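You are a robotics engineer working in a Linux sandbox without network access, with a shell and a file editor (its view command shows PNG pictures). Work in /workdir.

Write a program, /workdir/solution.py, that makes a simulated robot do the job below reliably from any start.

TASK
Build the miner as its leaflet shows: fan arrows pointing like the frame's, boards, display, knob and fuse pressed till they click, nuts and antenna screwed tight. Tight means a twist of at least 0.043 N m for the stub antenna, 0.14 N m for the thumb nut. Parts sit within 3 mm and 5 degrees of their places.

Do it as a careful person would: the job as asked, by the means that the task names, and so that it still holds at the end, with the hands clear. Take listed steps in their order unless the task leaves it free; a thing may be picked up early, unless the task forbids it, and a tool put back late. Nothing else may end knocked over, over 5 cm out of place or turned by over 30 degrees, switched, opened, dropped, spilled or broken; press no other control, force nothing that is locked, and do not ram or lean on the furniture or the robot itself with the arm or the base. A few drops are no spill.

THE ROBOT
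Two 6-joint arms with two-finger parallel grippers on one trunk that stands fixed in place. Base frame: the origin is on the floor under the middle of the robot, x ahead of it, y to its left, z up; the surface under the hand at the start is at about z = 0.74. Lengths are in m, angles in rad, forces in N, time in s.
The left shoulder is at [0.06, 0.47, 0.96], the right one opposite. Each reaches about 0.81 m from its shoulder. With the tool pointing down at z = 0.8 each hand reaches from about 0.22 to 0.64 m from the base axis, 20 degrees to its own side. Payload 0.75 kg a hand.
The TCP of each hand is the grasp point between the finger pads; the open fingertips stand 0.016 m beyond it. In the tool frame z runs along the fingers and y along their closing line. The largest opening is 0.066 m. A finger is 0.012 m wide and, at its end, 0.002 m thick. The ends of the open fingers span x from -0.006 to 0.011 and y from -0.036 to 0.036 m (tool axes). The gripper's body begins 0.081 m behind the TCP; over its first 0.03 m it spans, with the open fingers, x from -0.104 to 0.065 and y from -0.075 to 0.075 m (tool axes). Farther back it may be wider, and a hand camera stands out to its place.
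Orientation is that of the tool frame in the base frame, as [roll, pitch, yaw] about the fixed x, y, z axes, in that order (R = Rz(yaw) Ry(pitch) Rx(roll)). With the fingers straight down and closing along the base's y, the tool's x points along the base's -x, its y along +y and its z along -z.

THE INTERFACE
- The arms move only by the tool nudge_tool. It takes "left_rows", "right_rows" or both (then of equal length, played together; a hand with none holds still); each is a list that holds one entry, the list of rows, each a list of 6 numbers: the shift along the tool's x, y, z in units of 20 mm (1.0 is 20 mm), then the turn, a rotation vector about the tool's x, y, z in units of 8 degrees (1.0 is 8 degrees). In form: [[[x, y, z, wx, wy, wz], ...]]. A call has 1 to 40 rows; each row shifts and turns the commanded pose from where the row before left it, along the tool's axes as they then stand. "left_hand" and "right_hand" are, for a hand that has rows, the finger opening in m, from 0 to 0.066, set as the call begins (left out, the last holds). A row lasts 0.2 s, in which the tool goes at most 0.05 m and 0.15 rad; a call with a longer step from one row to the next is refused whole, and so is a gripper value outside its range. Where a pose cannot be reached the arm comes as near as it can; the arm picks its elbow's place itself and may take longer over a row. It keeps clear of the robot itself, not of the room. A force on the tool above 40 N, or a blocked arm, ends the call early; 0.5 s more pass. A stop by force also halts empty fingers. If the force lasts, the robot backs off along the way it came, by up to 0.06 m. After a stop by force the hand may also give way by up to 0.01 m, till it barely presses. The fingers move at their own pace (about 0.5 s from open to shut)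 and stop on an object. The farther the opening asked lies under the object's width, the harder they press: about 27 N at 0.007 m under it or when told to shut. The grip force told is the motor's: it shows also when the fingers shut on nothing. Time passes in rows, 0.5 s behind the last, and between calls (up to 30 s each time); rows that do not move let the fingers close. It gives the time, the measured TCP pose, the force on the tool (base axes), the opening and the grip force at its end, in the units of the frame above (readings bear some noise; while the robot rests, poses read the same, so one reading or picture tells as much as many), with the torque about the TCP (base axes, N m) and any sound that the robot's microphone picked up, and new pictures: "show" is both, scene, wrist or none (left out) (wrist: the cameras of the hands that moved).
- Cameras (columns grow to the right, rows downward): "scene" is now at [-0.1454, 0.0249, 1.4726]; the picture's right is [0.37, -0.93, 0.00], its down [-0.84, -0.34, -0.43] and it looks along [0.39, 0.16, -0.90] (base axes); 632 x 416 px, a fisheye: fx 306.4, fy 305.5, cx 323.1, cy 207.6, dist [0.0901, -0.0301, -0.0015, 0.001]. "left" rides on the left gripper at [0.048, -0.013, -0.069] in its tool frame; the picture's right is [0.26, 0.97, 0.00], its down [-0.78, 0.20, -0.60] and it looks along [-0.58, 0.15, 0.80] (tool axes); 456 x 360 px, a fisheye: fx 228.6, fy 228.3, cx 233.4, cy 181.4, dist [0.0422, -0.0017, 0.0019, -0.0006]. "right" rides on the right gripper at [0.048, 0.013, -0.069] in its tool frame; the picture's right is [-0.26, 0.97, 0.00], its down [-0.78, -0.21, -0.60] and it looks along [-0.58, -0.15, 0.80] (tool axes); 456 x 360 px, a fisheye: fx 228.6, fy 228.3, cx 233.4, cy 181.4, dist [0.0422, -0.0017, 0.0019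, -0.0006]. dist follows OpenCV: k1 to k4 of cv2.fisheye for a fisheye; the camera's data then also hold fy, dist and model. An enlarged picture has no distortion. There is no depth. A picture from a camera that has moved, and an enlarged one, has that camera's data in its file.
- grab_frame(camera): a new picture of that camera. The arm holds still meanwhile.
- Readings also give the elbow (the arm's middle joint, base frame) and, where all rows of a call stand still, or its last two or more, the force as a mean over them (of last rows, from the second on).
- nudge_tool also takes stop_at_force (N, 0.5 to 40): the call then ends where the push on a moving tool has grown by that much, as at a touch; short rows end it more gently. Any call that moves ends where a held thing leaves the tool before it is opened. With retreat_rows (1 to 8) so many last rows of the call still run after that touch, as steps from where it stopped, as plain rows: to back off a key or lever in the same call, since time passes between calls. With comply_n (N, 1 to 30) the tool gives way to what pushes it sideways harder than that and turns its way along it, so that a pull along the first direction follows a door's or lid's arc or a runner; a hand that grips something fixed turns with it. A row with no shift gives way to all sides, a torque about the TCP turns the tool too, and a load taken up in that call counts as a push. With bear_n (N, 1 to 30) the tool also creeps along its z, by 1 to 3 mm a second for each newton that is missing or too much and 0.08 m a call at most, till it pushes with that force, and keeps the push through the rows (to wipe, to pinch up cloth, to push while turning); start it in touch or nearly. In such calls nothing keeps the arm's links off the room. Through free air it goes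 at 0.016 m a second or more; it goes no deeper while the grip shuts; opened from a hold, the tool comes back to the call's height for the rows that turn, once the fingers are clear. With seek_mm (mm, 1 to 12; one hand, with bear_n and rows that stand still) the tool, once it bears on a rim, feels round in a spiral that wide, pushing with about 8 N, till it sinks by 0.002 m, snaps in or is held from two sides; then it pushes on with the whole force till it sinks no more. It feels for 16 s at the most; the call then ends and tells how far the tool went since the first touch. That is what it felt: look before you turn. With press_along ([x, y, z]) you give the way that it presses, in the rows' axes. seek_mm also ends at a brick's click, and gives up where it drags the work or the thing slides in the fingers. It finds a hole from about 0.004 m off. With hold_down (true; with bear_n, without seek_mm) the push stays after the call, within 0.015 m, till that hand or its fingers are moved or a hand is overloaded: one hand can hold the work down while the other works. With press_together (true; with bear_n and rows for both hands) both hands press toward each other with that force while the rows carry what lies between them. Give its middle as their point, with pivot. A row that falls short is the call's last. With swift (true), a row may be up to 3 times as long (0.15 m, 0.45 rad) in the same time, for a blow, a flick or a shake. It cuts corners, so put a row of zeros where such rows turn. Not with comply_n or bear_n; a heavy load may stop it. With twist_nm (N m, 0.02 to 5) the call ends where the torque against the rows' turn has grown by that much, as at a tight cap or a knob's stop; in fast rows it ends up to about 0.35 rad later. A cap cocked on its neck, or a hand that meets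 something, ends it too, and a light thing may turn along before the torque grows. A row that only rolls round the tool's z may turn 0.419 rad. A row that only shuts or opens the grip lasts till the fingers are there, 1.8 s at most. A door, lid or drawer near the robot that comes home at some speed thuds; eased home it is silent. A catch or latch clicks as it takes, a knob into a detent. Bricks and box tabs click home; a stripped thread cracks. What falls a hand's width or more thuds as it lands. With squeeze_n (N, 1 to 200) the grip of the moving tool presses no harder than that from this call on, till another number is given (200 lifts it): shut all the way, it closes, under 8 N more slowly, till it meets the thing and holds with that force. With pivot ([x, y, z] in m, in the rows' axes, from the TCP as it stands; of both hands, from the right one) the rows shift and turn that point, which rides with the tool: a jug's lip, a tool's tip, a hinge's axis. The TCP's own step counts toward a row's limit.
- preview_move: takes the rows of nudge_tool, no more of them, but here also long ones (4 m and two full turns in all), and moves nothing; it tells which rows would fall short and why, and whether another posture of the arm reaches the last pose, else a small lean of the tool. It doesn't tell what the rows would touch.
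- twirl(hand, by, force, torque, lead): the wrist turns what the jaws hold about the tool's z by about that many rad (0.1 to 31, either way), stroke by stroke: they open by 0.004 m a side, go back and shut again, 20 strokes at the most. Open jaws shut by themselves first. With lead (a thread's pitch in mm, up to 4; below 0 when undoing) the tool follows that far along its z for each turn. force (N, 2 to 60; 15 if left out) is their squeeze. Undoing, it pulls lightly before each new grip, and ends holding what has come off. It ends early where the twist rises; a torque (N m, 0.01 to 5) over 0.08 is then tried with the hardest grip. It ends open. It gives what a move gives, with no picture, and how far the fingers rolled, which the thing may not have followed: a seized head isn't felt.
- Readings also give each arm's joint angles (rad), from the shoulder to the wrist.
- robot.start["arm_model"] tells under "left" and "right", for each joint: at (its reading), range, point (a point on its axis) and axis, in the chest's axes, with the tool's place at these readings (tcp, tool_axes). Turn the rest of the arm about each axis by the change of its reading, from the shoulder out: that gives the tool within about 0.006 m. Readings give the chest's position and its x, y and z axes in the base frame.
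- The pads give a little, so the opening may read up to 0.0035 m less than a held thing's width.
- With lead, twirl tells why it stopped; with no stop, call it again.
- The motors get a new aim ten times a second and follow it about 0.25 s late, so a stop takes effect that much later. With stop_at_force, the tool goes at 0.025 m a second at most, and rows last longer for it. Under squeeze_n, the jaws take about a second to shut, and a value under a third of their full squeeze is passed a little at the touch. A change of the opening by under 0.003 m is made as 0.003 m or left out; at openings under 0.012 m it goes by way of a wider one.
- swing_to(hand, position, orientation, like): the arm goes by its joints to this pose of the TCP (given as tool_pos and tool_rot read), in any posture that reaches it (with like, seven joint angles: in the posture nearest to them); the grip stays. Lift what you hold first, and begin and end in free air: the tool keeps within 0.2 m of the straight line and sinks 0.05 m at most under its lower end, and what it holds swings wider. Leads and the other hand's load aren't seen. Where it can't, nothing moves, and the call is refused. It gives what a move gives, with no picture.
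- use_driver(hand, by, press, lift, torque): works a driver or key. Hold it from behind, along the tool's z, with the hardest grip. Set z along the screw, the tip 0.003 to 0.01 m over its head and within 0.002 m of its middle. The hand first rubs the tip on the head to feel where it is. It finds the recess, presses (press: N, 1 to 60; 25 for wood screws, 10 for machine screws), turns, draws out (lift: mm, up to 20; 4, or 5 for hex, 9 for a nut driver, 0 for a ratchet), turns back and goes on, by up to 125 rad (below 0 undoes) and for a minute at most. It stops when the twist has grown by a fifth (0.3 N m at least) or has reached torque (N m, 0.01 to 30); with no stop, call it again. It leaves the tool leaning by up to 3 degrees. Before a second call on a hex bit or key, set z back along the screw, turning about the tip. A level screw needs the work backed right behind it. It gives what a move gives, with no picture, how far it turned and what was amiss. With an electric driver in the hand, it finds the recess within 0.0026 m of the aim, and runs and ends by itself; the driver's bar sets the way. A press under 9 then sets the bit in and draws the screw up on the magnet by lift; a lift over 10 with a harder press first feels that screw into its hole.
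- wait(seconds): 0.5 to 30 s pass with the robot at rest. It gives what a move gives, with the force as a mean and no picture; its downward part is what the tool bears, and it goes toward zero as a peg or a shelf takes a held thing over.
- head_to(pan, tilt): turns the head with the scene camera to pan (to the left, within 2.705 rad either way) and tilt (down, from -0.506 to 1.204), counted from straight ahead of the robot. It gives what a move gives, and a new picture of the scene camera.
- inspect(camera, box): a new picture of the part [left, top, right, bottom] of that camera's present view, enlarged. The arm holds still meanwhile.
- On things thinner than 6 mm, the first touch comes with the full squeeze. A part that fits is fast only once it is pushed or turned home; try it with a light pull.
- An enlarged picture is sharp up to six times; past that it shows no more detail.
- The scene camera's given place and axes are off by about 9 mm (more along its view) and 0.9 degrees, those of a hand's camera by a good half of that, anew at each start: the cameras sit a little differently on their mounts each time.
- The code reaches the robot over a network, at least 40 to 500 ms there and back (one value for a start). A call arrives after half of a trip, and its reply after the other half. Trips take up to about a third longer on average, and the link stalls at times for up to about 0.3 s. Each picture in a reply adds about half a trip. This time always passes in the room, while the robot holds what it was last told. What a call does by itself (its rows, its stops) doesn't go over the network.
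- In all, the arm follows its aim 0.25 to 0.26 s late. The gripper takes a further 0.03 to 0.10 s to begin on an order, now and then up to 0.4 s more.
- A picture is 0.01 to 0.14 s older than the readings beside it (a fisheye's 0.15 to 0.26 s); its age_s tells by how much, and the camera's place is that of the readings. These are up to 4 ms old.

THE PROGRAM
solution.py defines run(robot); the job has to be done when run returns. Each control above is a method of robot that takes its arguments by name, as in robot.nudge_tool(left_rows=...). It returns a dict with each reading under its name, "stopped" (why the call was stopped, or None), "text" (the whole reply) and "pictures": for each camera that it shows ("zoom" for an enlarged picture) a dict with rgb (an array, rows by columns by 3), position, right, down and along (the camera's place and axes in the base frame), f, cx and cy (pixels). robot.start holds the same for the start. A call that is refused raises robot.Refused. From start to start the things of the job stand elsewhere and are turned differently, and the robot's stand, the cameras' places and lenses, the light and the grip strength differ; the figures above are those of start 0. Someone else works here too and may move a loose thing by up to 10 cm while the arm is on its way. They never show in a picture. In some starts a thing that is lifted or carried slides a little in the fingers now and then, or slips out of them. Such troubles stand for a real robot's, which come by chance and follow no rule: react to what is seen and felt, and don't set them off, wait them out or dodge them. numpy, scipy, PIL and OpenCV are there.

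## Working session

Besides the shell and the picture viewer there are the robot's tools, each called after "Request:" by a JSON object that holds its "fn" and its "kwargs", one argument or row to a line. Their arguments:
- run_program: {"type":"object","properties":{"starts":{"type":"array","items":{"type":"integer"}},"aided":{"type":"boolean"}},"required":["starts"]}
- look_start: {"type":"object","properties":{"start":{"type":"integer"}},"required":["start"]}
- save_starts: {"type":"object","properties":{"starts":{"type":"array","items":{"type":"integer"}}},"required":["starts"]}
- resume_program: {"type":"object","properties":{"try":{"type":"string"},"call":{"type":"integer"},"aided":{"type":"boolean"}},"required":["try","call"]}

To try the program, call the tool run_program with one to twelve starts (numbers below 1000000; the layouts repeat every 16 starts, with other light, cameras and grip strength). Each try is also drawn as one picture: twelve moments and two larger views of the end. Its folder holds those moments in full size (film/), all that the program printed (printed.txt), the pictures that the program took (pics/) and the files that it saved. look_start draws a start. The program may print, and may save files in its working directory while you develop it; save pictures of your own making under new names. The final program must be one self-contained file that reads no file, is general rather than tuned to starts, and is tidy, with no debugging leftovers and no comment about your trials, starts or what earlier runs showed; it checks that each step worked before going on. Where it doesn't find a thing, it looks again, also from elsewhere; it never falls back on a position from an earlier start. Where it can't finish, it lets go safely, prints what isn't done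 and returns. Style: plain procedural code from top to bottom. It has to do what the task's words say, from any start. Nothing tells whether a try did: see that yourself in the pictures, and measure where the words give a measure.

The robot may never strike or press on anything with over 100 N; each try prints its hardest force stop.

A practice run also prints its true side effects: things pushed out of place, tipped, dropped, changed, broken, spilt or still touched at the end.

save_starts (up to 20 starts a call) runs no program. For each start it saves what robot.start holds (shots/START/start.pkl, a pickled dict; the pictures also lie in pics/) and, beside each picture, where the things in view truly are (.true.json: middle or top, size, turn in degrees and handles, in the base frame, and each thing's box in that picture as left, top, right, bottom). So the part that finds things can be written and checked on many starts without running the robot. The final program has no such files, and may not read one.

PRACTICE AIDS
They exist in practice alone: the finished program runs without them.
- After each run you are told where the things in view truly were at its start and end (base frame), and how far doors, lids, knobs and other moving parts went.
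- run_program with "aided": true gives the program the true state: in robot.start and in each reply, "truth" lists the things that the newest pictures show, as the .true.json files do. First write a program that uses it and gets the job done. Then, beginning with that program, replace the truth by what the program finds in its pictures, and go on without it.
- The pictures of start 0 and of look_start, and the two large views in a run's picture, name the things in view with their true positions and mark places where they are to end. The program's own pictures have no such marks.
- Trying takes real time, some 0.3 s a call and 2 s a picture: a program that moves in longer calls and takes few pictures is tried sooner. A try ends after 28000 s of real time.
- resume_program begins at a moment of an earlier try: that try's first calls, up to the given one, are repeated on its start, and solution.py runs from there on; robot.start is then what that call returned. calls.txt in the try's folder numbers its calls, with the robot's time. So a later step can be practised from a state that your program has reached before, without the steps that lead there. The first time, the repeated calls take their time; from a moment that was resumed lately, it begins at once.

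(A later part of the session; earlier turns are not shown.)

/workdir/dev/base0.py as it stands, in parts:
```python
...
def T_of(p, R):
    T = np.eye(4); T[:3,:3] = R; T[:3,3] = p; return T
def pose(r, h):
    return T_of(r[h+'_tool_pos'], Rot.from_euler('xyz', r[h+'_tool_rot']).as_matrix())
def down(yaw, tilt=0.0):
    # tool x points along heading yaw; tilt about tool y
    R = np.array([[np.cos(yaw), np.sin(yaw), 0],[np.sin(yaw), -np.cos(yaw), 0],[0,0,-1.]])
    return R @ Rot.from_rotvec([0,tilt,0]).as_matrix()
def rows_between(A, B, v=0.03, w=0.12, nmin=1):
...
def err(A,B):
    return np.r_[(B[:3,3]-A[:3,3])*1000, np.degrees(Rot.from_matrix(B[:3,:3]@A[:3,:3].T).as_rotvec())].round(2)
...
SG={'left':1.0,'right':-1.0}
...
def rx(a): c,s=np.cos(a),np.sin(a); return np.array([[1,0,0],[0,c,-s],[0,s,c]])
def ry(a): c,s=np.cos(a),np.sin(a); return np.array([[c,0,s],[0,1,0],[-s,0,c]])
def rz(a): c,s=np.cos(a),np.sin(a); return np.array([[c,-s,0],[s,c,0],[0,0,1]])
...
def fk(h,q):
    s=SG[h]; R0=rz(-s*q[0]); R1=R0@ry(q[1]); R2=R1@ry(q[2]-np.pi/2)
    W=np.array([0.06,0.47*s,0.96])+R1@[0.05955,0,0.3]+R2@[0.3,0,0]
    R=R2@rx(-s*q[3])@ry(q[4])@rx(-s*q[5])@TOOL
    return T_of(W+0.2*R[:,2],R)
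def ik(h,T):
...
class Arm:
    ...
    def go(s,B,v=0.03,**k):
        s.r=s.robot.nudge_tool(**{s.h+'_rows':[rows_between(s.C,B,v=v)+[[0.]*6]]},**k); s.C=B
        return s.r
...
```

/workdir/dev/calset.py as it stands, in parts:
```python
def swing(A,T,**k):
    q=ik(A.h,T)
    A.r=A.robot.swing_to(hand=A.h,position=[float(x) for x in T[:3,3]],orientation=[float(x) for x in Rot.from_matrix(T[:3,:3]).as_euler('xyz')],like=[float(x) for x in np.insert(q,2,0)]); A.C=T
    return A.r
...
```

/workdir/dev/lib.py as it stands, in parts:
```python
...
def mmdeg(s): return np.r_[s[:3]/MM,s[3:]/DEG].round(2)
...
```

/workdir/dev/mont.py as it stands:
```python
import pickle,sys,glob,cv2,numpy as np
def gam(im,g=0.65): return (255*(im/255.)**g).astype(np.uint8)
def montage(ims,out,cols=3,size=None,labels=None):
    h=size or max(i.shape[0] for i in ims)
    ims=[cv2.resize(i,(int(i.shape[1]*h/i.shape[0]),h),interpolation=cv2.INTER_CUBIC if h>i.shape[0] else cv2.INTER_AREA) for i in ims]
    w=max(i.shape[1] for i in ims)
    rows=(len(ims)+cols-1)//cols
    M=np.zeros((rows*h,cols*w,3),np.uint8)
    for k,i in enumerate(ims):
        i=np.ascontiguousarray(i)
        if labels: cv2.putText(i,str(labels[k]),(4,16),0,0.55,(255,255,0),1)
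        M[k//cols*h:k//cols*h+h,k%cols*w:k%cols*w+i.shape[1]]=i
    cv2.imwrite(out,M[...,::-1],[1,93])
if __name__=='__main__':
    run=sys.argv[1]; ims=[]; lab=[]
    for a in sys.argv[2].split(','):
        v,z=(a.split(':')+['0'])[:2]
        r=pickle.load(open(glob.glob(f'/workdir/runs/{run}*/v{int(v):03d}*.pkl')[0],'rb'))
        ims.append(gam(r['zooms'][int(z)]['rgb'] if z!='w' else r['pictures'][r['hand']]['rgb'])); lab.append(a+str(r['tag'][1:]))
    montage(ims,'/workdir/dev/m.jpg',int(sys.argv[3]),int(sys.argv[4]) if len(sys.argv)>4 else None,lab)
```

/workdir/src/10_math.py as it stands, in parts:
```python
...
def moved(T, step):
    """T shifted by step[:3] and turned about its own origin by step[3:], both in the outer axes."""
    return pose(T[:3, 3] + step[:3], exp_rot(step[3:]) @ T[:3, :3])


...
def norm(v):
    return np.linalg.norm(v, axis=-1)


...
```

```bash
cd /workdir/dev && cat > cal2.py <<'EOF'
from lib import *
import base0 as B
from scipy.optimize import least_squares
run=sys.argv[1]; F=pose(eval(sys.argv[2]),rz(float(sys.argv[3])*DEG))
D0=pickle.load(open(f'cal{run}.pkl','rb'))
def lever_arms(h,q):
    # gravity torque per joint for point masses (N m)
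    s=B.SG[h]; R0=rz(-s*q[0]); R1=R0@ry(q[1]); R2=R1@ry(q[2]-np.pi/2); R3=R2@rx(-s*q[3]); R4=R3@ry(q[4]); R5=R4@rx(-s*q[5])
    E=R1@[0.05955,0,0.3]; W=E+R2@[0.3,0,0]
    ax=[-s*UP,R0[:,1],R0[:,1],-s*R2[:,0],R3[:,1],-s*R4[:,0]]; pt=[0*E,0*E,E,W,W,W]
    ms=[(1,0.79,R1@[0.02,0,0.23]),(2,0.32,E+R2@[0.1,0,0]),(3,0.41,E+R2@[0.25,0,0]),(4,0.11,W+R4@[0.05,0,0]),(5,0.6,W+R5@[0.11,0,0.02])]
    return np.array([sum(np.cross(c-pt[j],[0,0,-9.81*m])@ax[j] for k,m,c in ms if k>=j) for j in range(6)])
for h in ('left','right'):
    D=[d for d in D0 if d.h==h]
    Cn=[inv(B.fk(h,d.q))@d.cam for d in D]; Cm=pose(np.mean([c[:3,3] for c in Cn],0),Rotation.from_matrix([c[:3,:3] for c in Cn]).mean().as_matrix())
    for src in ('q','tool','cam'):
      for d in D:
        d.qq={'q':d.q,'tool':B.ik(h,d.tool),'cam':B.ik(h,d.cam@inv(Cm))}[src]
        if d.qq is None: d.qq=d.q
        d.tau=lever_arms(h,d.qq); d.lag=B.ik(h,d.cmd)-d.qq
      for use in ('','k','kb','kbl'):
        def res(x,show=False):
            W=moved(F,x[:6]); M=moved(Cm,x[6:12]); out=[]
            for d in D:
                q=d.qq+x[12:18]+('k' in use)*x[18:24]*d.tau+('l' in use)*x[24:30]*np.clip(d.lag,-.01,.01)
                C=B.fk(h,q)@M; g=gap(W,C@inv(d.cam)@d.F); out.append(np.r_[g[:3]/MM,g[3:]/DEG*4]*(1 if show or d.tag=='big' else 0.3))
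            return np.array(out) if show else np.r_[np.ravel(out),x[:6]*([1/.0005]*3+[1/.001,1/.001,1/.005] if 'b' not in use else np.full(6,1/.05)),x[6:9]/0.01,x[9:12]/0.01,x[12:18]/0.05,x[18:24]/0.05,x[24:]/1]
        s=least_squares(res,np.zeros(30),loss='soft_l1',f_scale=0.7); R=res(s.x,True); big=np.array([d.tag=='big' for d in D])
        print(h,src,use,(R[big].std(0)/[1,1,1,4,4,4]).round(2),'small',(np.diff(R,axis=0)[~big[1:]].std(0)/[1,1,1,4,4,4]/1.41).round(2))
        if src=='cam': print('    W',mmdeg(s.x[:6]),'M',mmdeg(s.x[6:12]),'off',(s.x[12:18]/DEG).round(2),'k',(s.x[18:24]/DEG).round(2),'l',s.x[24:].round(2))
    print(np.array([d.lag for d in D])[big].T.round(3)[:,:14]/DEG)
EOF
python3 cal2.py 011 "(0.415,0.1,0.74)" -90
```

```text
left q  [0.34 0.54 0.42 0.11 0.1  0.08] small [0.38 0.31 0.36 0.04 0.04 0.05]
left q k [0.4  0.54 0.43 0.08 0.06 0.07] small [0.38 0.31 0.36 0.04 0.04 0.04]
left q kb [0.29 0.48 0.4  0.07 0.05 0.06] small [0.38 0.31 0.37 0.04 0.04 0.04]
left q kbl [0.27 0.45 0.39 0.06 0.05 0.06] small [0.36 0.28 0.36 0.04 0.04 0.04]
left tool  [0.28 0.39 0.28 0.1  0.1  0.07] small [0.19 0.22 0.2  0.04 0.03 0.03]
left tool k [0.31 0.36 0.26 0.07 0.06 0.05] small [0.19 0.22 0.2  0.04 0.03 0.03]
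left tool kb [0.22 0.23 0.23 0.05 0.05 0.04] small [0.19 0.22 0.2  0.04 0.03 0.03]
left tool kbl [0.19 0.2  0.23 0.04 0.05 0.04] small [0.18 0.21 0.2  0.04 0.03 0.03]
left cam  [0.19 0.37 0.26 0.1  0.09 0.06] small [0.1  0.14 0.15 0.03 0.02 0.02]
    W [ 2.77 -0.38  0.58  0.04 -0.04 -0.74] M [-8.91  1.97  1.6  -0.19  0.09 -0.06] off [ 1.57  0.62 -0.86 -3.13 -1.07  2.08] k [0. 0. 0. 0. 0. 0.] l [0. 0. 0. 0. 0. 0.]
left cam k [0.24 0.33 0.25 0.06 0.05 0.04] small [0.1  0.14 0.15 0.03 0.02 0.02]
    W [ 1.23 -0.35  0.11  0.04 -0.02 -0.83] M [-9.09  1.94  3.28 -0.19  0.05 -0.06] off [ 1.66  0.21 -0.57 -3.06 -0.97  2.08] k [-0.    0.02 -0.03  0.83  0.31  0.22] l [0. 0. 0. 0. 0. 0.]
left cam kb [0.13 0.14 0.21 0.03 0.03 0.03] small [0.1  0.14 0.15 0.03 0.02 0.02]
    W [10.46  4.78  7.31 -0.34 -0.52  0.24] M [-8.91  1.88  1.9  -0.23  0.06 -0.06] off [ 0.57 -0.26 -0.68 -3.14 -0.86  2.08] k [-0.    0.01 -0.06  0.06  0.11  0.46] l [0. 0. 0. 0. 0. 0.]
left cam kbl [0.13 0.14 0.21 0.03 0.03 0.03] small [0.1  0.14 0.15 0.03 0.02 0.02]
    W [10.44  4.78  7.3  -0.34 -0.52  0.24] M [-8.91  1.88  1.9  -0.23  0.06 -0.06] off [ 0.57 -0.28 -0.67 -3.14 -0.86  2.08] k [-0.    0.01 -0.06  0.06  0.13  0.48] l [-0.   -0.02  0.    0.    0.02  0.01]
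[[ 0.2292  0.0573  0.2865  0.2292  0.0573  0.0573  0.0573  0.2865  0.1719 -0.2865  0.1719  0.1719 -0.2865  0.0573]
 [-0.4584 -1.1459 -0.4584 -1.3178 -0.7448 -1.6616 -0.4584 -1.3178 -0.4584 -0.2865 -0.5157 -1.7189 -1.2032 -0.573 ]
 [-1.0886 -0.2865 -1.1459 -0.4011 -0.6875 -0.3438 -1.2032 -0.1719 -1.0313 -1.3178 -1.1459  0.1146  0.     -0.8021]
 [-0.0573  0.0573 -0.     -0.2292 -0.2292  0.1719  0.3438 -0.1146 -0.      0.5157  0.1719 -0.1719  0.2292 -0.1146]
 [-0.     -0.      0.0573  0.5157 -0.3438  0.0573  0.3438 -0.0573  0.0573  0.3438  0.1146 -0.4584  0.     -0.4584]
 [-0.2292  0.0573  0.573   0.573   0.4584  0.2292  0.2865  0.4011  0.3438  0.2292  0.1719  0.4011  0.2292  0.1146]]
right q  [0.46 0.39 0.62 0.05 0.08 0.05] small [0.47 0.37 0.42 0.05 0.05 0.05]
right q k [0.46 0.37 0.56 0.06 0.09 0.04] small [0.47 0.36 0.42 0.05 0.05 0.05]
right q kb [0.42 0.32 0.55 0.05 0.07 0.03] small [0.46 0.37 0.42 0.05 0.05 0.05]
right q kbl [0.33 0.25 0.4  0.04 0.06 0.03] small [0.46 0.43 0.48 0.05 0.06 0.05]
right tool  [0.2  0.25 0.26 0.04 0.05 0.04] small [0.21 0.22 0.26 0.05 0.03 0.04]
right tool k [0.24 0.26 0.19 0.05 0.06 0.04] small [0.22 0.22 0.27 0.05 0.03 0.04]
right tool kb [0.17 0.18 0.18 0.04 0.05 0.04] small [0.21 0.22 0.26 0.05 0.03 0.04]
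right tool kbl [0.15 0.18 0.16 0.04 0.04 0.04] small [0.21 0.2  0.25 0.05 0.03 0.04]
right cam  [0.23 0.23 0.29 0.03 0.05 0.03] small [0.13 0.13 0.2  0.02 0.02 0.01]
    W [-0.44 -2.18 -0.16  0.03 -0.13 -0.45] M [ 3.76 -1.85 -5.24 -0.23 -0.45  0.08] off [-0.29 -0.12  0.09 -0.4   1.01  3.33] k [0. 0. 0. 0. 0. 0.] l [0. 0. 0. 0. 0. 0.]
right cam k [0.29 0.24 0.24 0.04 0.06 0.04] small [0.13 0.13 0.2  0.02 0.02 0.01]
    W [-0.4  -1.18 -0.19  0.05 -0.13 -0.39] M [ 3.76 -1.87 -5.84 -0.23 -0.44  0.08] off [-0.25  0.46 -0.13 -0.39  1.06  3.29] k [ 0.   -0.04 -0.02 -0.16 -0.15  0.36] l [0. 0. 0. 0. 0. 0.]
right cam kb [0.2  0.2  0.21 0.03 0.05 0.02] small [0.13 0.13 0.2  0.02 0.02 0.01]
    W [-3.82 -0.76 -0.05  0.05 -0.18 -0.14] M [ 3.9  -1.88 -5.02 -0.23 -0.47  0.08] off [ 0.03 -0.16  0.18 -0.41  0.99  3.32] k [-0.   -0.01  0.03  0.05 -0.15 -0.02] l [0. 0. 0. 0. 0. 0.]
right cam kbl [0.18 0.21 0.18 0.02 0.04 0.02] small [0.13 0.13 0.2  0.02 0.02 0.01]
    W [-3.76 -0.81 -0.02  0.05 -0.19 -0.13] M [ 3.93 -1.85 -5.08 -0.23 -0.46  0.08] off [ 0.03 -0.13  0.1  -0.43  0.96  3.31] k [-0.   -0.02  0.06  0.06 -0.14 -0.06] l [-0.03  0.04  0.03  0.03  0.05 -0.01]
[[-0.4011  0.0573 -0.2865  0.1146 -0.2865 -0.1146 -0.2292  0.1146 -0.1719 -0.1146  0.0573  0.0573 -0.1719  0.1719]
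 [-1.7189 -0.2292 -1.8335 -0.5157 -0.4584 -1.7762 -0.3438 -1.547  -1.8908 -0.8594 -1.9481 -0.4011 -1.547  -0.1146]
 [-0.4584 -1.9481 -0.1146 -1.1459 -1.3751 -0.6303 -1.4324 -0.4011 -0.974  -0.2865 -0.     -1.1459 -0.2865 -1.8908]
 [ 0.4011  0.      0.5157  0.1719  0.1719  0.2292  0.2292 -0.1719  0.2865  0.1719  0.0573  0.2292 -0.     -0.3438]
 [ 0.1719  0.5157 -0.1719 -0.0573  0.      0.1146  0.3438  0.0573  0.0573  0.0573 -0.2865  0.1146 -0.2292  0.5157]
 [-0.6303  0.1146  0.1146  0.1146 -0.573   0.0573  0.4011  0.2865  0.3438  0.2865  0.1719  0.0573  0.1719  0.2865]]
```

```bash
cd /workdir
cat dev/base0.py dev/calset.py - > solution.py <<'EOF'
def run(robot):
    out=[]
    L,R=Arm(robot,'left'),Arm(robot,'right')
    swing(R,T_of([0.27,-0.56,1.10],down(np.pi)))
    for A,Ps in ((L,([0.33,0.0,0.9],[0.35,0.35,0.88])),(R,([0.33,-0.02,0.9],))):
      for P in Ps:
        T=T_of(P,down(np.pi+SG[A.h]*-0.5)); swing(A,T); q0=ik(A.h,T)
        def step(d,tag):
            r=A.go(fk(A.h,q0+np.radians(d))); out.append((A.h,P,tag,np.ones(6)*d,np.degrees(ik(A.h,pose(r,A.h))-q0),r[A.h+'_contact_force'],r['clock']))
        for d in list(np.arange(0,2.6,0.25))+list(np.arange(2.25,-2.6,-0.25))+list(np.arange(-2.25,0.6,0.25)): step(d,'stair')
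        for k in range(3): robot.wait(seconds=3); step(0.5,'wait')
        for d in (3,-3,2,-2,6,0,-6,0,1.5,-1.5,1.5): step(d,'jump')
      swing(A,T_of([0.27,0.56*SG[A.h],1.10],down(np.pi)))
    pickle.dump(out,open('fr.pkl','wb'))
EOF
```

```text
(no output)
```

Request:
{"fn": "run_program", "kwargs": {
  "starts": [0]
}}

```text
start 0: the program ran to its end; ended at 271 s after 186 calls; force stops 0; side effects: none; picture: runs/012_start0/film.png
truly, at the start (base frame, m): miner frame middle [0.415, 0.1, 0.786], turned -90.0 degrees; case fan middle [0.554, 0.406, 0.77], turned -65.0 degrees; case fan middle [0.279, 0.442, 0.77], turned -6.0 degrees; fan guard middle [0.402, 0.287, 0.78], turned -96.0 degrees; fan guard middle [0.43, 0.285, 0.78], turned -96.0 degrees; copper bus bar middle [0.508, -0.003, 0.744], turned 111.0 degrees; copper bus bar middle [0.516, 0.052, 0.744], turned -116.0 degrees; side panel middle [0.457, 0.282, 0.784], turned -96.0 degrees; side panel middle [0.485, 0.279, 0.784], turned -96.0 degrees; top deck middle [0.47, -0.131, 0.766], turned -95.0 degrees; hash board middle [0.213, 0.251, 0.78], turned -103.0 degrees; hash board middle [0.248, 0.243, 0.78], turned -103.0 degrees; hash board middle [0.283, 0.235, 0.78], turned -103.0 degrees; thumb nut middle [0.458, -0.375, 0.746], turned -81.0 degrees; thumb nut middle [0.565, -0.134, 0.746], turned 134.0 degrees; control board middle [0.36, -0.132, 0.748], turned 22.0 degrees
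truly, at the end (base frame, m): miner frame middle [0.415, 0.1, 0.786], turned -90.0 degrees; case fan middle [0.554, 0.406, 0.77], turned -65.0 degrees; case fan middle [0.279, 0.442, 0.77], turned -6.0 degrees; fan guard middle [0.402, 0.287, 0.78], turned -96.0 degrees; fan guard middle [0.43, 0.285, 0.78], turned -96.0 degrees; copper bus bar middle [0.508, -0.003, 0.744], turned 111.0 degrees; copper bus bar middle [0.516, 0.052, 0.744], turned -116.0 degrees; side panel middle [0.457, 0.282, 0.784], turned -96.0 degrees; side panel middle [0.485, 0.279, 0.784], turned -96.0 degrees; top deck middle [0.47, -0.131, 0.766], turned -95.0 degrees; hash board middle [0.213, 0.251, 0.78], turned -103.0 degrees; hash board middle [0.248, 0.243, 0.78], turned -103.0 degrees; hash board middle [0.283, 0.235, 0.78], turned -103.0 degrees; thumb nut middle [0.458, -0.375, 0.746], turned -81.0 degrees; control board middle [0.36, -0.132, 0.748], turned 22.0 degrees; display module middle [0.61, -0.321, 0.744], turned 60.0 degrees
```

```bash
cd /workdir && python3 - <<'EOF'
import pickle,numpy as np
try:
    import matplotlib; matplotlib.use('Agg'); import matplotlib.pyplot as plt
except Exception as e: print(e); plt=None
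o=pickle.load(open('runs/012_start0/fr.pkl','rb'))
n=len(o)//3
np.set_printoptions(precision=2,suppress=True,linewidth=200)
for i in range(n): print(o[i][2][:1],'%5.2f'%o[i][3][0],' | '.join(' '.join('%5.2f'%x for x in o[i+k*n][4]) for k in range(3)),np.array(o[i][5]))
EOF
```

```text
No module named 'matplotlib'
s  0.00  0.17  0.59  0.98  0.11  0.10 -0.24 |  0.14  1.40 -0.22  0.19  0.45  0.28 | -0.03  0.46  0.97  0.15  0.14 -0.22 [-1.8  4.2 -0.1]
s  0.25  0.15  0.61  1.09  0.27 -0.11  0.06 |  0.13  1.23  0.29  0.17  0.27  0.28 |  0.05  0.89  0.92  0.04  0.49 -0.13 [-1.1  1.9  1.2]
s  0.50  0.34  0.94  1.24  0.34  0.18  0.12 |  0.17  1.22  0.62  0.48  0.39  0.31 |  0.25  1.14  0.97  0.46  0.62  0.27 [-1.2  1.9  0.3]
s  0.75  0.54  1.30  1.29  0.74  0.47  0.53 |  0.57  1.20  0.78  0.67  0.66  0.61 |  0.58  1.18  1.21  0.43  0.50  0.49 [-0.3  0.7  0.6]
s  1.00  0.89  1.70  1.42  0.71  1.25  0.85 |  0.78  1.39  0.83  0.98  0.97  0.76 |  0.70  1.30  1.59  1.15  0.71  0.44 [-0.9  3.1 -0.5]
s  1.25  1.03  1.90  1.46  1.24  1.30  0.91 |  0.91  1.60  1.26  1.35  1.03  0.80 |  1.04  1.74  1.48  1.15  1.13  0.70 [0.2 0.6 0.5]
s  1.50  1.33  2.07  1.57  1.26  1.42  1.19 |  1.33  1.95  1.50  1.34  1.47  1.07 |  1.44  2.02  1.52  1.35  1.44  1.44 [-0.3 -0.1  0.7]
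s  1.75  1.52  2.36  1.96  1.75  1.61  1.62 |  1.53  2.09  1.65  1.70  1.59  1.35 |  1.55  2.29  1.84  1.58  1.73  1.48 [-0.4  0.6  0.8]
s  2.00  1.93  2.46  2.36  1.76  1.79  1.88 |  1.84  2.33  2.13  1.78  1.83  2.02 |  1.96  2.32  2.62  1.85  1.58  1.78 [ 0.2 -1.9  0.7]
s  2.25  1.98  2.79  2.29  2.28  2.31  1.83 |  1.99  2.52  2.24  2.13  1.94  2.09 |  2.04  2.74  2.68  2.01  1.96  1.85 [-0.9  1.3  0.5]
s  2.50  2.30  3.04  2.50  2.26  2.48  2.05 |  2.24  2.69  2.64  2.25  2.18  2.23 |  2.14  2.83  3.25  2.53  1.89  2.15 [ 0.9 -1.1  1. ]
s  2.25  2.32  3.06  2.50  2.30  2.50  2.06 |  2.28  2.79  2.66  2.24  2.29  2.28 |  2.17  2.85  3.23  2.22  2.07  2.12 [-0.2  0.3  0.4]
s  2.00  2.23  3.18  2.35  2.13  2.10  2.07 |  2.16  2.75  2.69  2.19  2.07  2.30 |  2.20  2.93  2.75  1.97  2.29  2.21 [ 0.7 -1.6 -0.7]
s  1.75  2.00  3.14  2.39  1.84  1.39  1.95 |  1.81  2.77  2.68  1.90  1.66  1.69 |  1.96  2.83  2.89  1.95  1.64  2.00 [ 1.6 -3.1 -0.4]
s  1.50  1.75  3.11  2.44  1.73  1.36  1.72 |  1.59  2.79  2.37  1.53  1.53  1.57 |  1.70  2.82  2.67  1.54  1.17  1.97 [ 0.7 -0.7  0. ]
s  1.25  1.38  3.05  2.42  1.58  1.25  1.50 |  1.37  2.46  2.19  1.45  1.24  1.49 |  1.61  2.78  2.59  1.15  1.09  1.57 [ 0.1 -0.5 -1.5]
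s  1.00  1.41  3.12  2.10  1.02  1.18  1.57 |  1.12  2.21  1.75  1.10  0.95  0.87 |  1.19  2.79  1.88  1.09  1.15  1.14 [ 1.1  0.4 -1.4]
s  0.75  0.97  2.79  1.93  0.99  0.87  1.29 |  0.97  2.08  1.55  0.75  0.97  0.80 |  0.97  2.65  1.79  0.95  0.51  1.10 [-0.8 -0.8 -1.6]
s  0.50  0.87  2.46  1.72  0.63  0.30  0.72 |  0.73  1.69  1.50  0.40  0.47  0.64 |  0.83  2.62  1.56  0.37  0.64  1.03 [ 1.3 -1.6 -1.6]
s  0.25  0.47  2.39  1.35  0.58  0.35  0.57 |  0.32  1.52  1.27  0.53  0.25  0.27 |  0.46  2.46  1.14  0.33  0.43  0.70 [ 0.6  0.2 -0.8]
s  0.00  0.30  1.89  1.24  0.14 -0.25  0.49 |  0.13  1.00  1.14  0.01 -0.24  0.21 |  0.21  2.24  0.63  0.07  0.35  0.12 [ 0.5 -1.7 -2.3]
s -0.25  0.09  1.79  0.94 -0.32 -0.33 -0.02 | -0.01  1.01  0.72 -0.32 -0.26  0.04 | -0.12  1.99  0.63 -0.09  0.02 -0.10 [-1.2  0.6 -2.2]
s -0.50 -0.31  1.78  0.29 -0.28 -0.23 -0.43 | -0.48  0.69  0.46 -0.21 -0.48 -0.39 | -0.13  1.61  0.44 -0.57 -0.67  0.02 [ 0.5 -1.3 -1.9]
s -0.75 -0.53  1.17  0.48 -0.62 -1.16 -0.46 | -0.51  0.42  0.26 -0.84 -0.65 -0.67 | -0.47  1.51  0.12 -0.63 -0.67 -0.19 [ 0.5 -2.5 -1.7]
s -1.00 -0.73  0.98  0.10 -0.98 -1.18 -0.61 | -0.85  0.12  0.15 -0.86 -1.00 -0.99 | -0.80  1.31 -0.15 -0.60 -0.96 -1.04 [ 1.  -1.2 -0.8]
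s -1.25 -0.98  0.91 -0.18 -1.30 -1.37 -0.80 | -1.20 -0.24 -0.09 -1.03 -1.52 -1.11 | -0.80  1.20 -0.59 -1.39 -0.96 -0.93 [ 0.1 -0.2 -1.3]
s -1.50 -1.33  0.84 -0.70 -1.52 -1.38 -0.95 | -1.43 -0.27 -0.45 -1.43 -1.64 -1.50 | -1.22  0.62 -0.90 -1.43 -1.23 -1.35 [ 0.1  0.2 -2.2]
s -1.75 -1.54  0.38 -0.90 -1.69 -1.76 -1.71 | -1.63 -0.42 -0.85 -1.79 -1.77 -1.58 | -1.68  0.32 -0.83 -1.50 -1.75 -1.61 [ 0.4 -1.6 -0.7]
s -2.00 -1.79  0.18 -1.03 -1.96 -1.94 -1.91 | -2.06 -0.62 -1.06 -1.77 -2.08 -2.01 | -1.80 -0.03 -1.45 -1.88 -2.09 -1.67 [ 0.1 -0.3 -1.7]
s -2.25 -1.99  0.04 -1.49 -2.27 -1.89 -2.02 | -2.03 -0.88 -1.20 -2.28 -2.32 -2.06 | -2.14 -0.05 -1.85 -1.91 -1.78 -1.91 [ 0.1 -1.  -0.6]
s -2.50 -2.27 -0.48 -1.43 -2.37 -2.49 -2.18 | -2.20 -1.32 -1.24 -2.43 -2.91 -1.99 | -2.30 -0.15 -1.98 -2.43 -2.19 -2.35 [ 0.5 -0.9 -0.7]
s -2.25 -2.27 -0.51 -1.44 -2.37 -2.44 -2.19 | -2.18 -1.34 -1.25 -2.39 -2.70 -2.00 | -2.30 -0.16 -2.06 -2.40 -2.18 -2.36 [ 2.5 -3.9 -0.9]
s -2.00 -2.14 -0.56 -1.44 -2.14 -1.61 -2.21 | -2.05 -1.35 -1.26 -2.34 -2.21 -1.92 | -2.24 -0.15 -2.09 -2.13 -1.52 -2.37 [-0.4  2.4 -1.2]
s -1.75 -1.86 -0.64 -1.29 -1.95 -1.58 -2.03 | -2.06 -1.39 -1.27 -1.73 -2.02 -2.03 | -1.94 -0.19 -2.01 -1.96 -1.45 -2.11 [-2.3  1.  -0.3]
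s -1.50 -1.79 -0.60 -1.36 -1.36 -1.43 -1.94 | -1.62 -1.33 -1.24 -1.82 -1.87 -1.54 | -1.89 -0.10 -1.73 -1.62 -1.28 -1.72 [0.2 0.2 0.6]
s -1.25 -1.37 -0.60 -1.19 -1.36 -1.34 -1.74 | -1.46 -1.18 -0.75 -1.22 -1.56 -1.54 | -1.39 -0.12 -1.08 -1.36 -1.41 -1.38 [-0.3 -1.2  1.6]
s -1.00 -1.18 -0.60 -0.68 -0.96 -1.09 -1.09 | -1.23 -0.83 -0.71 -0.94 -1.17 -1.43 | -1.21 -0.12 -0.68 -1.10 -1.22 -1.36 [ 0.6 -0.5  0.6]
s -0.75 -0.89 -0.32 -0.27 -0.94 -1.05 -0.90 | -1.04 -0.53 -0.51 -0.58 -0.93 -1.23 | -1.20 -0.14 -0.37 -0.60 -0.74 -1.34 [ 0.8 -0.6  0.9]
s -0.50 -0.72  0.14 -0.22 -0.60 -0.30 -0.78 | -0.69 -0.15 -0.19 -0.29 -0.84 -0.83 | -0.68  0.24 -0.31 -0.64 -0.04 -0.93 [-0.7  0.4  0. ]
s -0.25 -0.33  0.26  0.00 -0.54 -0.42 -0.51 | -0.38  0.06  0.11 -0.32 -0.72 -0.21 | -0.40  0.32 -0.20 -0.55 -0.07 -0.27 [ 0.6 -0.1  1.1]
s  0.00 -0.09  0.61 -0.02 -0.15  0.10  0.07 | -0.36  0.30  0.11  0.03 -0.29 -0.35 | -0.23  0.40  0.35 -0.09 -0.03 -0.19 [0.2 0.1 1. ]
s  0.25  0.03  0.84  0.36  0.30  0.24  0.06 | -0.09  0.47  0.46  0.23 -0.22 -0.09 |  0.15  0.84  0.38  0.10  0.25  0.09 [0.6 0.4 0.7]
s  0.50  0.36  1.22  0.33  0.30  0.63  0.26 |  0.29  0.91  0.53  0.41  0.21  0.31 |  0.23  1.01  0.66  0.41  0.43  0.15 [ 0.8 -1.1  2.3]
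w  0.50  0.41  1.27  0.48  0.26  0.58  0.32 |  0.35  0.93  0.63  0.39  0.26  0.38 |  0.27  0.98  0.95  0.40  0.37  0.19 [ 1.1 -0.7  0.2]
w  0.50  0.40  1.33  0.56  0.36  0.59  0.29 |  0.40  1.01  0.64  0.36  0.39  0.33 |  0.28  1.05  0.92  0.46  0.42  0.19 [0.5 0.8 0.7]
w  0.50  0.44  1.38  0.64  0.32  0.62  0.33 |  0.41  1.08  0.72  0.36  0.30  0.34 |  0.28  1.08  1.01  0.47  0.44  0.18 [-0.1  0.6  0.7]
j  3.00  2.92  3.79  2.63  3.07  3.05  2.81 |  2.97  3.39  2.97  2.84  2.74  3.05 |  2.90  3.15  3.52  2.93  2.71  2.52 [ 0.1 -0.5  1.9]
j -3.00 -3.12 -0.65 -2.14 -2.70 -2.93 -2.78 | -2.39 -1.61 -2.11 -3.16 -2.58 -2.40 | -2.83 -1.80 -0.54 -2.90 -3.55 -2.60 [ 0.2 -0.6 -1.3]
j  2.00  1.99  2.69  1.90  1.99  1.95  1.91 |  1.87  1.99  2.29  1.76  1.73  1.72 |  1.78  2.10  2.91  2.00  1.42  1.30 [ 1.1 -0.6  2.3]
j -2.00 -1.92  0.43 -1.56 -1.77 -1.57 -1.92 | -1.90 -0.71 -1.32 -1.98 -1.34 -1.92 | -1.77 -0.06 -0.57 -1.90 -2.01 -1.73 [-0.5  0.5 -2.3]
j  6.00  6.05  6.58  6.14  6.03  6.04  5.82 |  5.86  6.30  6.21  5.83  5.39  5.97 |  5.92  5.91  6.59  5.80  5.69  5.72 [-0.3  1.2  1.2]
j  0.00  0.42  2.57  0.17 -0.00  0.78  0.51 |  0.07  1.56  0.68  0.16  0.19  0.24 |  0.13  2.42  0.22  0.01  0.48  0.23 [ 0.2  0.  -1. ]
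j -6.00 -5.88 -3.66 -5.42 -5.95 -5.69 -5.71 | -5.92 -4.99 -4.58 -5.81 -5.94 -5.90 | -6.00 -4.13 -4.71 -5.83 -5.80 -5.62 [-0.1 -0.1 -1.6]
j  0.00 -0.11  0.33  0.50 -0.31 -0.17 -0.10 | -0.19  0.39 -0.01 -0.09  0.01 -0.29 | -0.00  0.97 -0.10 -0.13  0.34 -0.02 [ 1.3 -0.5  1.4]
j  1.50  1.43  2.13  1.74  1.50  1.58  1.07 |  1.31  1.77  1.73  1.32  1.13  1.33 |  1.26  2.34  0.95  1.51  1.79  1.01 [-1.1  0.4 -0.2]
j -1.50 -1.40  0.67 -0.60 -1.50 -1.06 -1.02 | -1.44 -0.16 -0.62 -1.46 -1.41 -1.33 | -1.45  0.35 -0.37 -1.22 -1.61 -1.55 [-1.  -0.1 -1.7]
j  1.50  1.41  1.98  1.72  1.50  1.41  1.18 |  1.19  1.68  1.55  1.43  1.46  1.04 |  1.34  1.86  1.90  1.45  1.37  1.44 [0.7 0.4 1. ]
```

```bash
cd /workdir && cat dev/base0.py dev/calset.py - > solution.py <<'EOF'
def run(robot):
    out=[]
    L,R=Arm(robot,'left'),Arm(robot,'right')
    swing(R,T_of([0.27,-0.56,1.10],down(np.pi)))
    A=L; P=[0.33,0.02,0.9]
    T=T_of(P,down(np.pi+SG[A.h]*-0.5)); swing(A,T); q0=ik(A.h,T)
    def step(d,tag):
        r=A.go(fk(A.h,q0+np.radians(d))); out.append((A.h,P,tag,np.ones(6)*d,np.degrees(ik(A.h,pose(r,A.h))-q0),r[A.h+'_contact_force'],r['clock']))
    step(-3,'j'); step(-0.5,'j')
    for d in list(np.arange(-0.4,1.5,0.05))+list(np.arange(1.5,-0.5,-0.1)): step(d,'fine')
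    step(-3,'j'); step(-0.5,'j')
    for d in list(np.arange(-0.4,1.5,0.1)): step(d,'fine')
    for k in range(8): step(-3,'j'); step(0,'j')
    pickle.dump(out,open('fr.pkl','wb'))
    for o in out: print(o[2][:1],'%5.2f'%o[3][0],' '.join('%5.2f'%x for x in o[4]-o[3]),file=open('log.txt','a'))
EOF
```

```text
(no output)
```

Request:
{"fn": "run_program", "kwargs": {
  "starts": [0]
}}

```text
start 0: the program ran to its end; ended at 128 s after 99 calls; force stops 0; side effects: none; picture: runs/013_start0/film.png
truly, at the start (base frame, m): miner frame middle [0.415, 0.1, 0.786], turned -90.0 degrees; case fan middle [0.554, 0.406, 0.77], turned -65.0 degrees; case fan middle [0.279, 0.442, 0.77], turned -6.0 degrees; fan guard middle [0.402, 0.287, 0.78], turned -96.0 degrees; fan guard middle [0.43, 0.285, 0.78], turned -96.0 degrees; copper bus bar middle [0.508, -0.003, 0.744], turned 111.0 degrees; copper bus bar middle [0.516, 0.052, 0.744], turned -116.0 degrees; side panel middle [0.457, 0.282, 0.784], turned -96.0 degrees; side panel middle [0.485, 0.279, 0.784], turned -96.0 degrees; top deck middle [0.47, -0.131, 0.766], turned -95.0 degrees; hash board middle [0.213, 0.251, 0.78], turned -103.0 degrees; hash board middle [0.248, 0.243, 0.78], turned -103.0 degrees; hash board middle [0.283, 0.235, 0.78], turned -103.0 degrees; thumb nut middle [0.458, -0.375, 0.746], turned -81.0 degrees; thumb nut middle [0.565, -0.134, 0.746], turned 134.0 degrees; control board middle [0.36, -0.132, 0.748], turned 22.0 degrees
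truly, at the end (base frame, m): miner frame middle [0.415, 0.1, 0.786], turned -90.0 degrees; case fan middle [0.554, 0.406, 0.77], turned -65.0 degrees; case fan middle [0.279, 0.442, 0.77], turned -6.0 degrees; fan guard middle [0.402, 0.287, 0.78], turned -96.0 degrees; fan guard middle [0.43, 0.285, 0.78], turned -96.0 degrees; copper bus bar middle [0.508, -0.003, 0.744], turned 111.0 degrees; copper bus bar middle [0.516, 0.052, 0.744], turned -116.0 degrees; side panel middle [0.457, 0.282, 0.784], turned -96.0 degrees; side panel middle [0.485, 0.279, 0.784], turned -96.0 degrees; top deck middle [0.47, -0.131, 0.766], turned -95.0 degrees; hash board middle [0.213, 0.251, 0.78], turned -103.0 degrees; hash board middle [0.248, 0.243, 0.78], turned -103.0 degrees; hash board middle [0.283, 0.235, 0.78], turned -103.0 degrees; thumb nut middle [0.458, -0.375, 0.746], turned -81.0 degrees; control board middle [0.36, -0.132, 0.748], turned 22.0 degrees; display module middle [0.61, -0.321, 0.744], turned 60.0 degrees
```

```bash
cd /workdir && pr -3 -t -w 140 runs/013_start0/log.txt
```

```text
j -3.00	 0.14  1.87  1.19  0.24	 0.11  0.13    f  1.15 -0.22  0.47  0.38 -0.25 -0.14 -0.33    f -0.10 -0.16  0.44  0.76 -0.44 -0.60 -0.08
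j -0.50	 0.14  0.54 -0.08 -0.32	 0.04 -0.25    f  1.20 -0.13  0.43  0.59 -0.29 -0.46 -0.36    f -0.00 -0.26  0.51  0.68 -0.08 -0.34 -0.22
f -0.40	 0.04  0.60  0.19  0.03 -0.05 -0.32    f  1.25 -0.09  0.42  0.65 -0.38 -0.17 -0.39    f	 0.10 -0.32  0.44  0.84 -0.12 -0.63 -0.41
f -0.35	 0.00  0.70  0.21 -0.05	 0.10 -0.29    f  1.30 -0.05  0.42  0.49 -0.35 -0.07 -0.19    f	 0.20 -0.22  0.41  0.73 -0.22 -0.34 -0.37
f -0.30 -0.08  0.65  0.22 -0.02	 0.01 -0.27    f  1.35 -0.08  0.34  0.55 -0.42 -0.38 -0.04    f	 0.30 -0.24  0.40  0.70 -0.32 -0.26 -0.39
f -0.25 -0.13  0.61  0.19 -0.07 -0.07 -0.32    f  1.40 -0.15  0.49  0.41 -0.37 -0.06 -0.08    f	 0.40 -0.24  0.32  0.70 -0.38 -0.63 -0.41
f -0.20 -0.14  0.68  0.29 -0.15	 0.03 -0.33    f  1.45 -0.09  0.37  0.48 -0.42 -0.16 -0.14    f	 0.50 -0.23  0.36  0.75 -0.42 -0.72 -0.41
f -0.15 -0.19  0.64  0.26 -0.20 -0.05 -0.38    f  1.50 -0.07  0.50  0.60 -0.09	0.03 -0.11    f	 0.60 -0.32  0.58  0.37	 0.04 -0.19 -0.23
f -0.10 -0.17  0.53  0.53 -0.25 -0.36 -0.36    f  1.40	0.03  0.70  0.53 -0.18	0.11 -0.02    f	 0.70 -0.32  0.52  0.51 -0.11 -0.21 -0.23
f -0.05 -0.15  0.63  0.34 -0.34 -0.27 -0.34    f  1.30	0.13  0.83  0.52 -0.08	0.29  0.08    f	 0.80 -0.24  0.54  0.49 -0.14 -0.41 -0.27
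f -0.00 -0.14  0.63  0.40 -0.31	 0.21  0.06    f  1.20	0.19  0.99  0.54 -0.11	0.01  0.12    f	 0.90 -0.24  0.46  0.67 -0.29 -0.44 -0.27
f  0.05 -0.16  0.51  0.50 -0.39 -0.30  0.04    f  1.10	0.25  1.09  0.56 -0.07	0.30  0.30    f	 1.00 -0.15  0.54  0.39 -0.32 -0.12 -0.26
f  0.10 -0.20  0.57  0.37 -0.38 -0.28 -0.00    f  1.00	0.31  1.17  0.67 -0.03 -0.10  0.28    f	 1.10 -0.12  0.42  0.52 -0.41 -0.43 -0.24
f  0.15 -0.21  0.62  0.42  0.09	 0.10 -0.01    f  0.90	0.26  1.21  0.69 -0.00	0.24  0.35    f	 1.20 -0.19  0.52  0.53	 0.01 -0.06 -0.03
f  0.20 -0.28  0.60  0.36  0.11 -0.07 -0.10    f  0.80	0.24  1.30  0.83  0.04	0.02  0.41    f	 1.30 -0.27  0.49  0.36 -0.09 -0.16 -0.12
f  0.25 -0.35  0.56  0.36  0.06 -0.19 -0.17    f  0.70	0.24  1.51  0.69  0.04	0.10  0.44    f	 1.40 -0.25  0.39  0.34 -0.25 -0.23 -0.14
f  0.30 -0.30  0.43  0.69 -0.02 -0.59 -0.23    f  0.60	0.18  1.57  0.73  0.23	0.24  0.36    j -3.00  0.26  1.60  1.53	 0.20 -0.39  0.15
f  0.35 -0.29  0.50  0.52  0.01	 0.05 -0.24    f  0.50	0.15  1.60  0.89  0.21 -0.32 -0.02    j	 0.00 -0.17  0.15  0.50 -0.19 -0.21 -0.39
f  0.40 -0.24  0.37  0.65 -0.03 -0.30 -0.13    f  0.40	0.26  1.72  0.91 -0.20 -0.20  0.02    j -3.00  0.03  1.86  1.09	 0.06 -0.02  0.06
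f  0.45 -0.21  0.39  0.69 -0.07 -0.52 -0.11    f  0.30	0.35  1.83  0.61 -0.11	0.28  0.11    j	 0.00 -0.15  0.42  0.21 -0.33 -0.44 -0.34
f  0.50 -0.23  0.54  0.56 -0.19 -0.12 -0.18    f  0.20	0.26  1.85  0.71  0.07 -0.18  0.13    j -3.00  0.18  2.25  0.53 -0.01  0.51  0.11
f  0.55 -0.27  0.52  0.50 -0.24 -0.19 -0.22    f  0.10	0.19  1.93  0.74  0.18	0.00  0.30    j	 0.00  0.11  0.41  0.41 -0.35 -0.43 -0.08
f  0.60 -0.23  0.33  0.73 -0.25 -0.54 -0.30    f -0.00	0.10  1.95  0.90  0.22 -0.18  0.28    j -3.00  0.33  1.91  0.90 -0.09 -0.11  0.28
f  0.65 -0.19  0.53  0.75 -0.31 -0.16 -0.22    f -0.10	0.15  1.97  0.84 -0.06 -0.22  0.30    j	 0.00 -0.20  0.26  0.25 -0.08 -0.47 -0.44
f  0.70 -0.25  0.55  0.62 -0.33 -0.15 -0.28    f -0.20	0.21  1.98  0.98 -0.05 -0.22  0.44    j -3.00  0.23  2.41  0.09	 0.06  0.57  0.12
f  0.75 -0.25  0.56  0.66 -0.19 -0.26 -0.32    f -0.30	0.12  2.11  0.96  0.08	0.02  0.41    j	 0.00 -0.02 -0.01  1.19 -0.25 -0.84 -0.23
f  0.80 -0.29  0.51  0.65 -0.24 -0.35 -0.37    f -0.40	0.22  1.86  1.04 -0.18 -0.44  0.31    j -3.00  0.34  1.84  1.17 -0.09  0.01  0.52
f  0.85 -0.24  0.52  0.67 -0.37 -0.21 -0.42    j -3.00	0.12  2.00  1.22  0.03 -0.01  0.40    j	 0.00  0.02  0.12  0.49 -0.17 -0.38 -0.21
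f  0.90 -0.27  0.55  0.63 -0.40 -0.11 -0.46    j -0.50 -0.17  0.33  0.81 -0.16 -0.86 -0.41    j -3.00  0.26  1.42  1.33 -0.06 -0.46  0.42
f  0.95 -0.20  0.52  0.60 -0.34 -0.26 -0.36    f -0.40 -0.28  0.69  0.76 -0.24 -0.36 -0.06    j	 0.00 -0.11  0.31  0.21 -0.03 -0.17 -0.14
f  1.00 -0.24  0.52  0.51 -0.26 -0.25 -0.19    f -0.30 -0.26  0.55  0.73 -0.29 -0.51 -0.16    j -3.00  0.19  1.76  1.31	 0.13 -0.17  0.44
f  1.05 -0.18  0.56  0.44 -0.25	 0.07 -0.27    f -0.20 -0.15  0.52  0.76 -0.35 -0.17 -0.18    j	 0.00 -0.12  0.68  0.08 -0.02 -0.15 -0.49
f  1.10 -0.21  0.54  0.35 -0.30	 0.03 -0.30
```

```bash
cd /workdir && cat dev/base0.py dev/calset.py - > solution.py <<'EOF'
def run(robot):
    out=[]
    L,R=Arm(robot,'left'),Arm(robot,'right')
    swing(R,T_of([0.27,-0.56,1.10],down(np.pi)))
    A=L; P=np.array([0.33,0.02,0.93]); log=open('log.txt','w')
    u=np.array([0.27,-0.45,0]); u/=np.linalg.norm(u); B=np.array([u,np.cross([0,0,1],u),[0,0,1]])
    def step(T,tag,n=1,still=1,**k):
        rows=rows_between(A.C,T,nmin=n)+[[0.]*6]*still
        r=robot.nudge_tool(left_rows=[rows],**k); A.C=T; e=err(T,pose(r,'left'))
        print(tag,' '.join('%5.1f'%x for x in B@e[:3]),' '.join('%5.2f'%x for x in B@e[3:]),file=log)
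    for tag,dz,k in (('a',0.0005,{}),('b',0.002,{}),('c',0.002,dict(n=8)),('d',0.002,dict(still=8)),('e',0.002,dict(stop_at_force=10.)),('f',0.002,dict(still=0))):
        T=T_of(P+[0,0,0.02],down(np.pi-0.5)); swing(A,T); A.go(T_of(P,T[:3,:3]))
        for i in range(1,17): step(T_of(P-[0,0,dz*i],T[:3,:3]),tag,**k)
    log.close()
EOF
```

```text
(no output)
```

Request:
{"fn": "run_program", "kwargs": {
  "starts": [0]
}}

```text
start 0: the program ran to its end; ended at 174 s after 109 calls; force stops 0; side effects: none; picture: runs/014_start0/film.png
truly, at the start (base frame, m): miner frame middle [0.415, 0.1, 0.786], turned -90.0 degrees; case fan middle [0.554, 0.406, 0.77], turned -65.0 degrees; case fan middle [0.279, 0.442, 0.77], turned -6.0 degrees; fan guard middle [0.402, 0.287, 0.78], turned -96.0 degrees; fan guard middle [0.43, 0.285, 0.78], turned -96.0 degrees; copper bus bar middle [0.508, -0.003, 0.744], turned 111.0 degrees; copper bus bar middle [0.516, 0.052, 0.744], turned -116.0 degrees; side panel middle [0.457, 0.282, 0.784], turned -96.0 degrees; side panel middle [0.485, 0.279, 0.784], turned -96.0 degrees; top deck middle [0.47, -0.131, 0.766], turned -95.0 degrees; hash board middle [0.213, 0.251, 0.78], turned -103.0 degrees; hash board middle [0.248, 0.243, 0.78], turned -103.0 degrees; hash board middle [0.283, 0.235, 0.78], turned -103.0 degrees; thumb nut middle [0.458, -0.375, 0.746], turned -81.0 degrees; thumb nut middle [0.565, -0.134, 0.746], turned 134.0 degrees; control board middle [0.36, -0.132, 0.748], turned 22.0 degrees
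truly, at the end (base frame, m): miner frame middle [0.415, 0.1, 0.786], turned -90.0 degrees; case fan middle [0.554, 0.406, 0.77], turned -65.0 degrees; case fan middle [0.279, 0.442, 0.77], turned -6.0 degrees; fan guard middle [0.402, 0.287, 0.78], turned -96.0 degrees; fan guard middle [0.43, 0.285, 0.78], turned -96.0 degrees; copper bus bar middle [0.508, -0.003, 0.744], turned 111.0 degrees; copper bus bar middle [0.516, 0.052, 0.744], turned -116.0 degrees; side panel middle [0.457, 0.282, 0.784], turned -96.0 degrees; side panel middle [0.485, 0.279, 0.784], turned -96.0 degrees; top deck middle [0.47, -0.131, 0.766], turned -95.0 degrees; hash board middle [0.213, 0.251, 0.78], turned -103.0 degrees; hash board middle [0.248, 0.243, 0.78], turned -103.0 degrees; hash board middle [0.283, 0.235, 0.78], turned -103.0 degrees; thumb nut middle [0.458, -0.375, 0.746], turned -81.0 degrees; control board middle [0.36, -0.132, 0.748], turned 22.0 degrees; display module middle [0.61, -0.321, 0.744], turned 60.0 degrees
```

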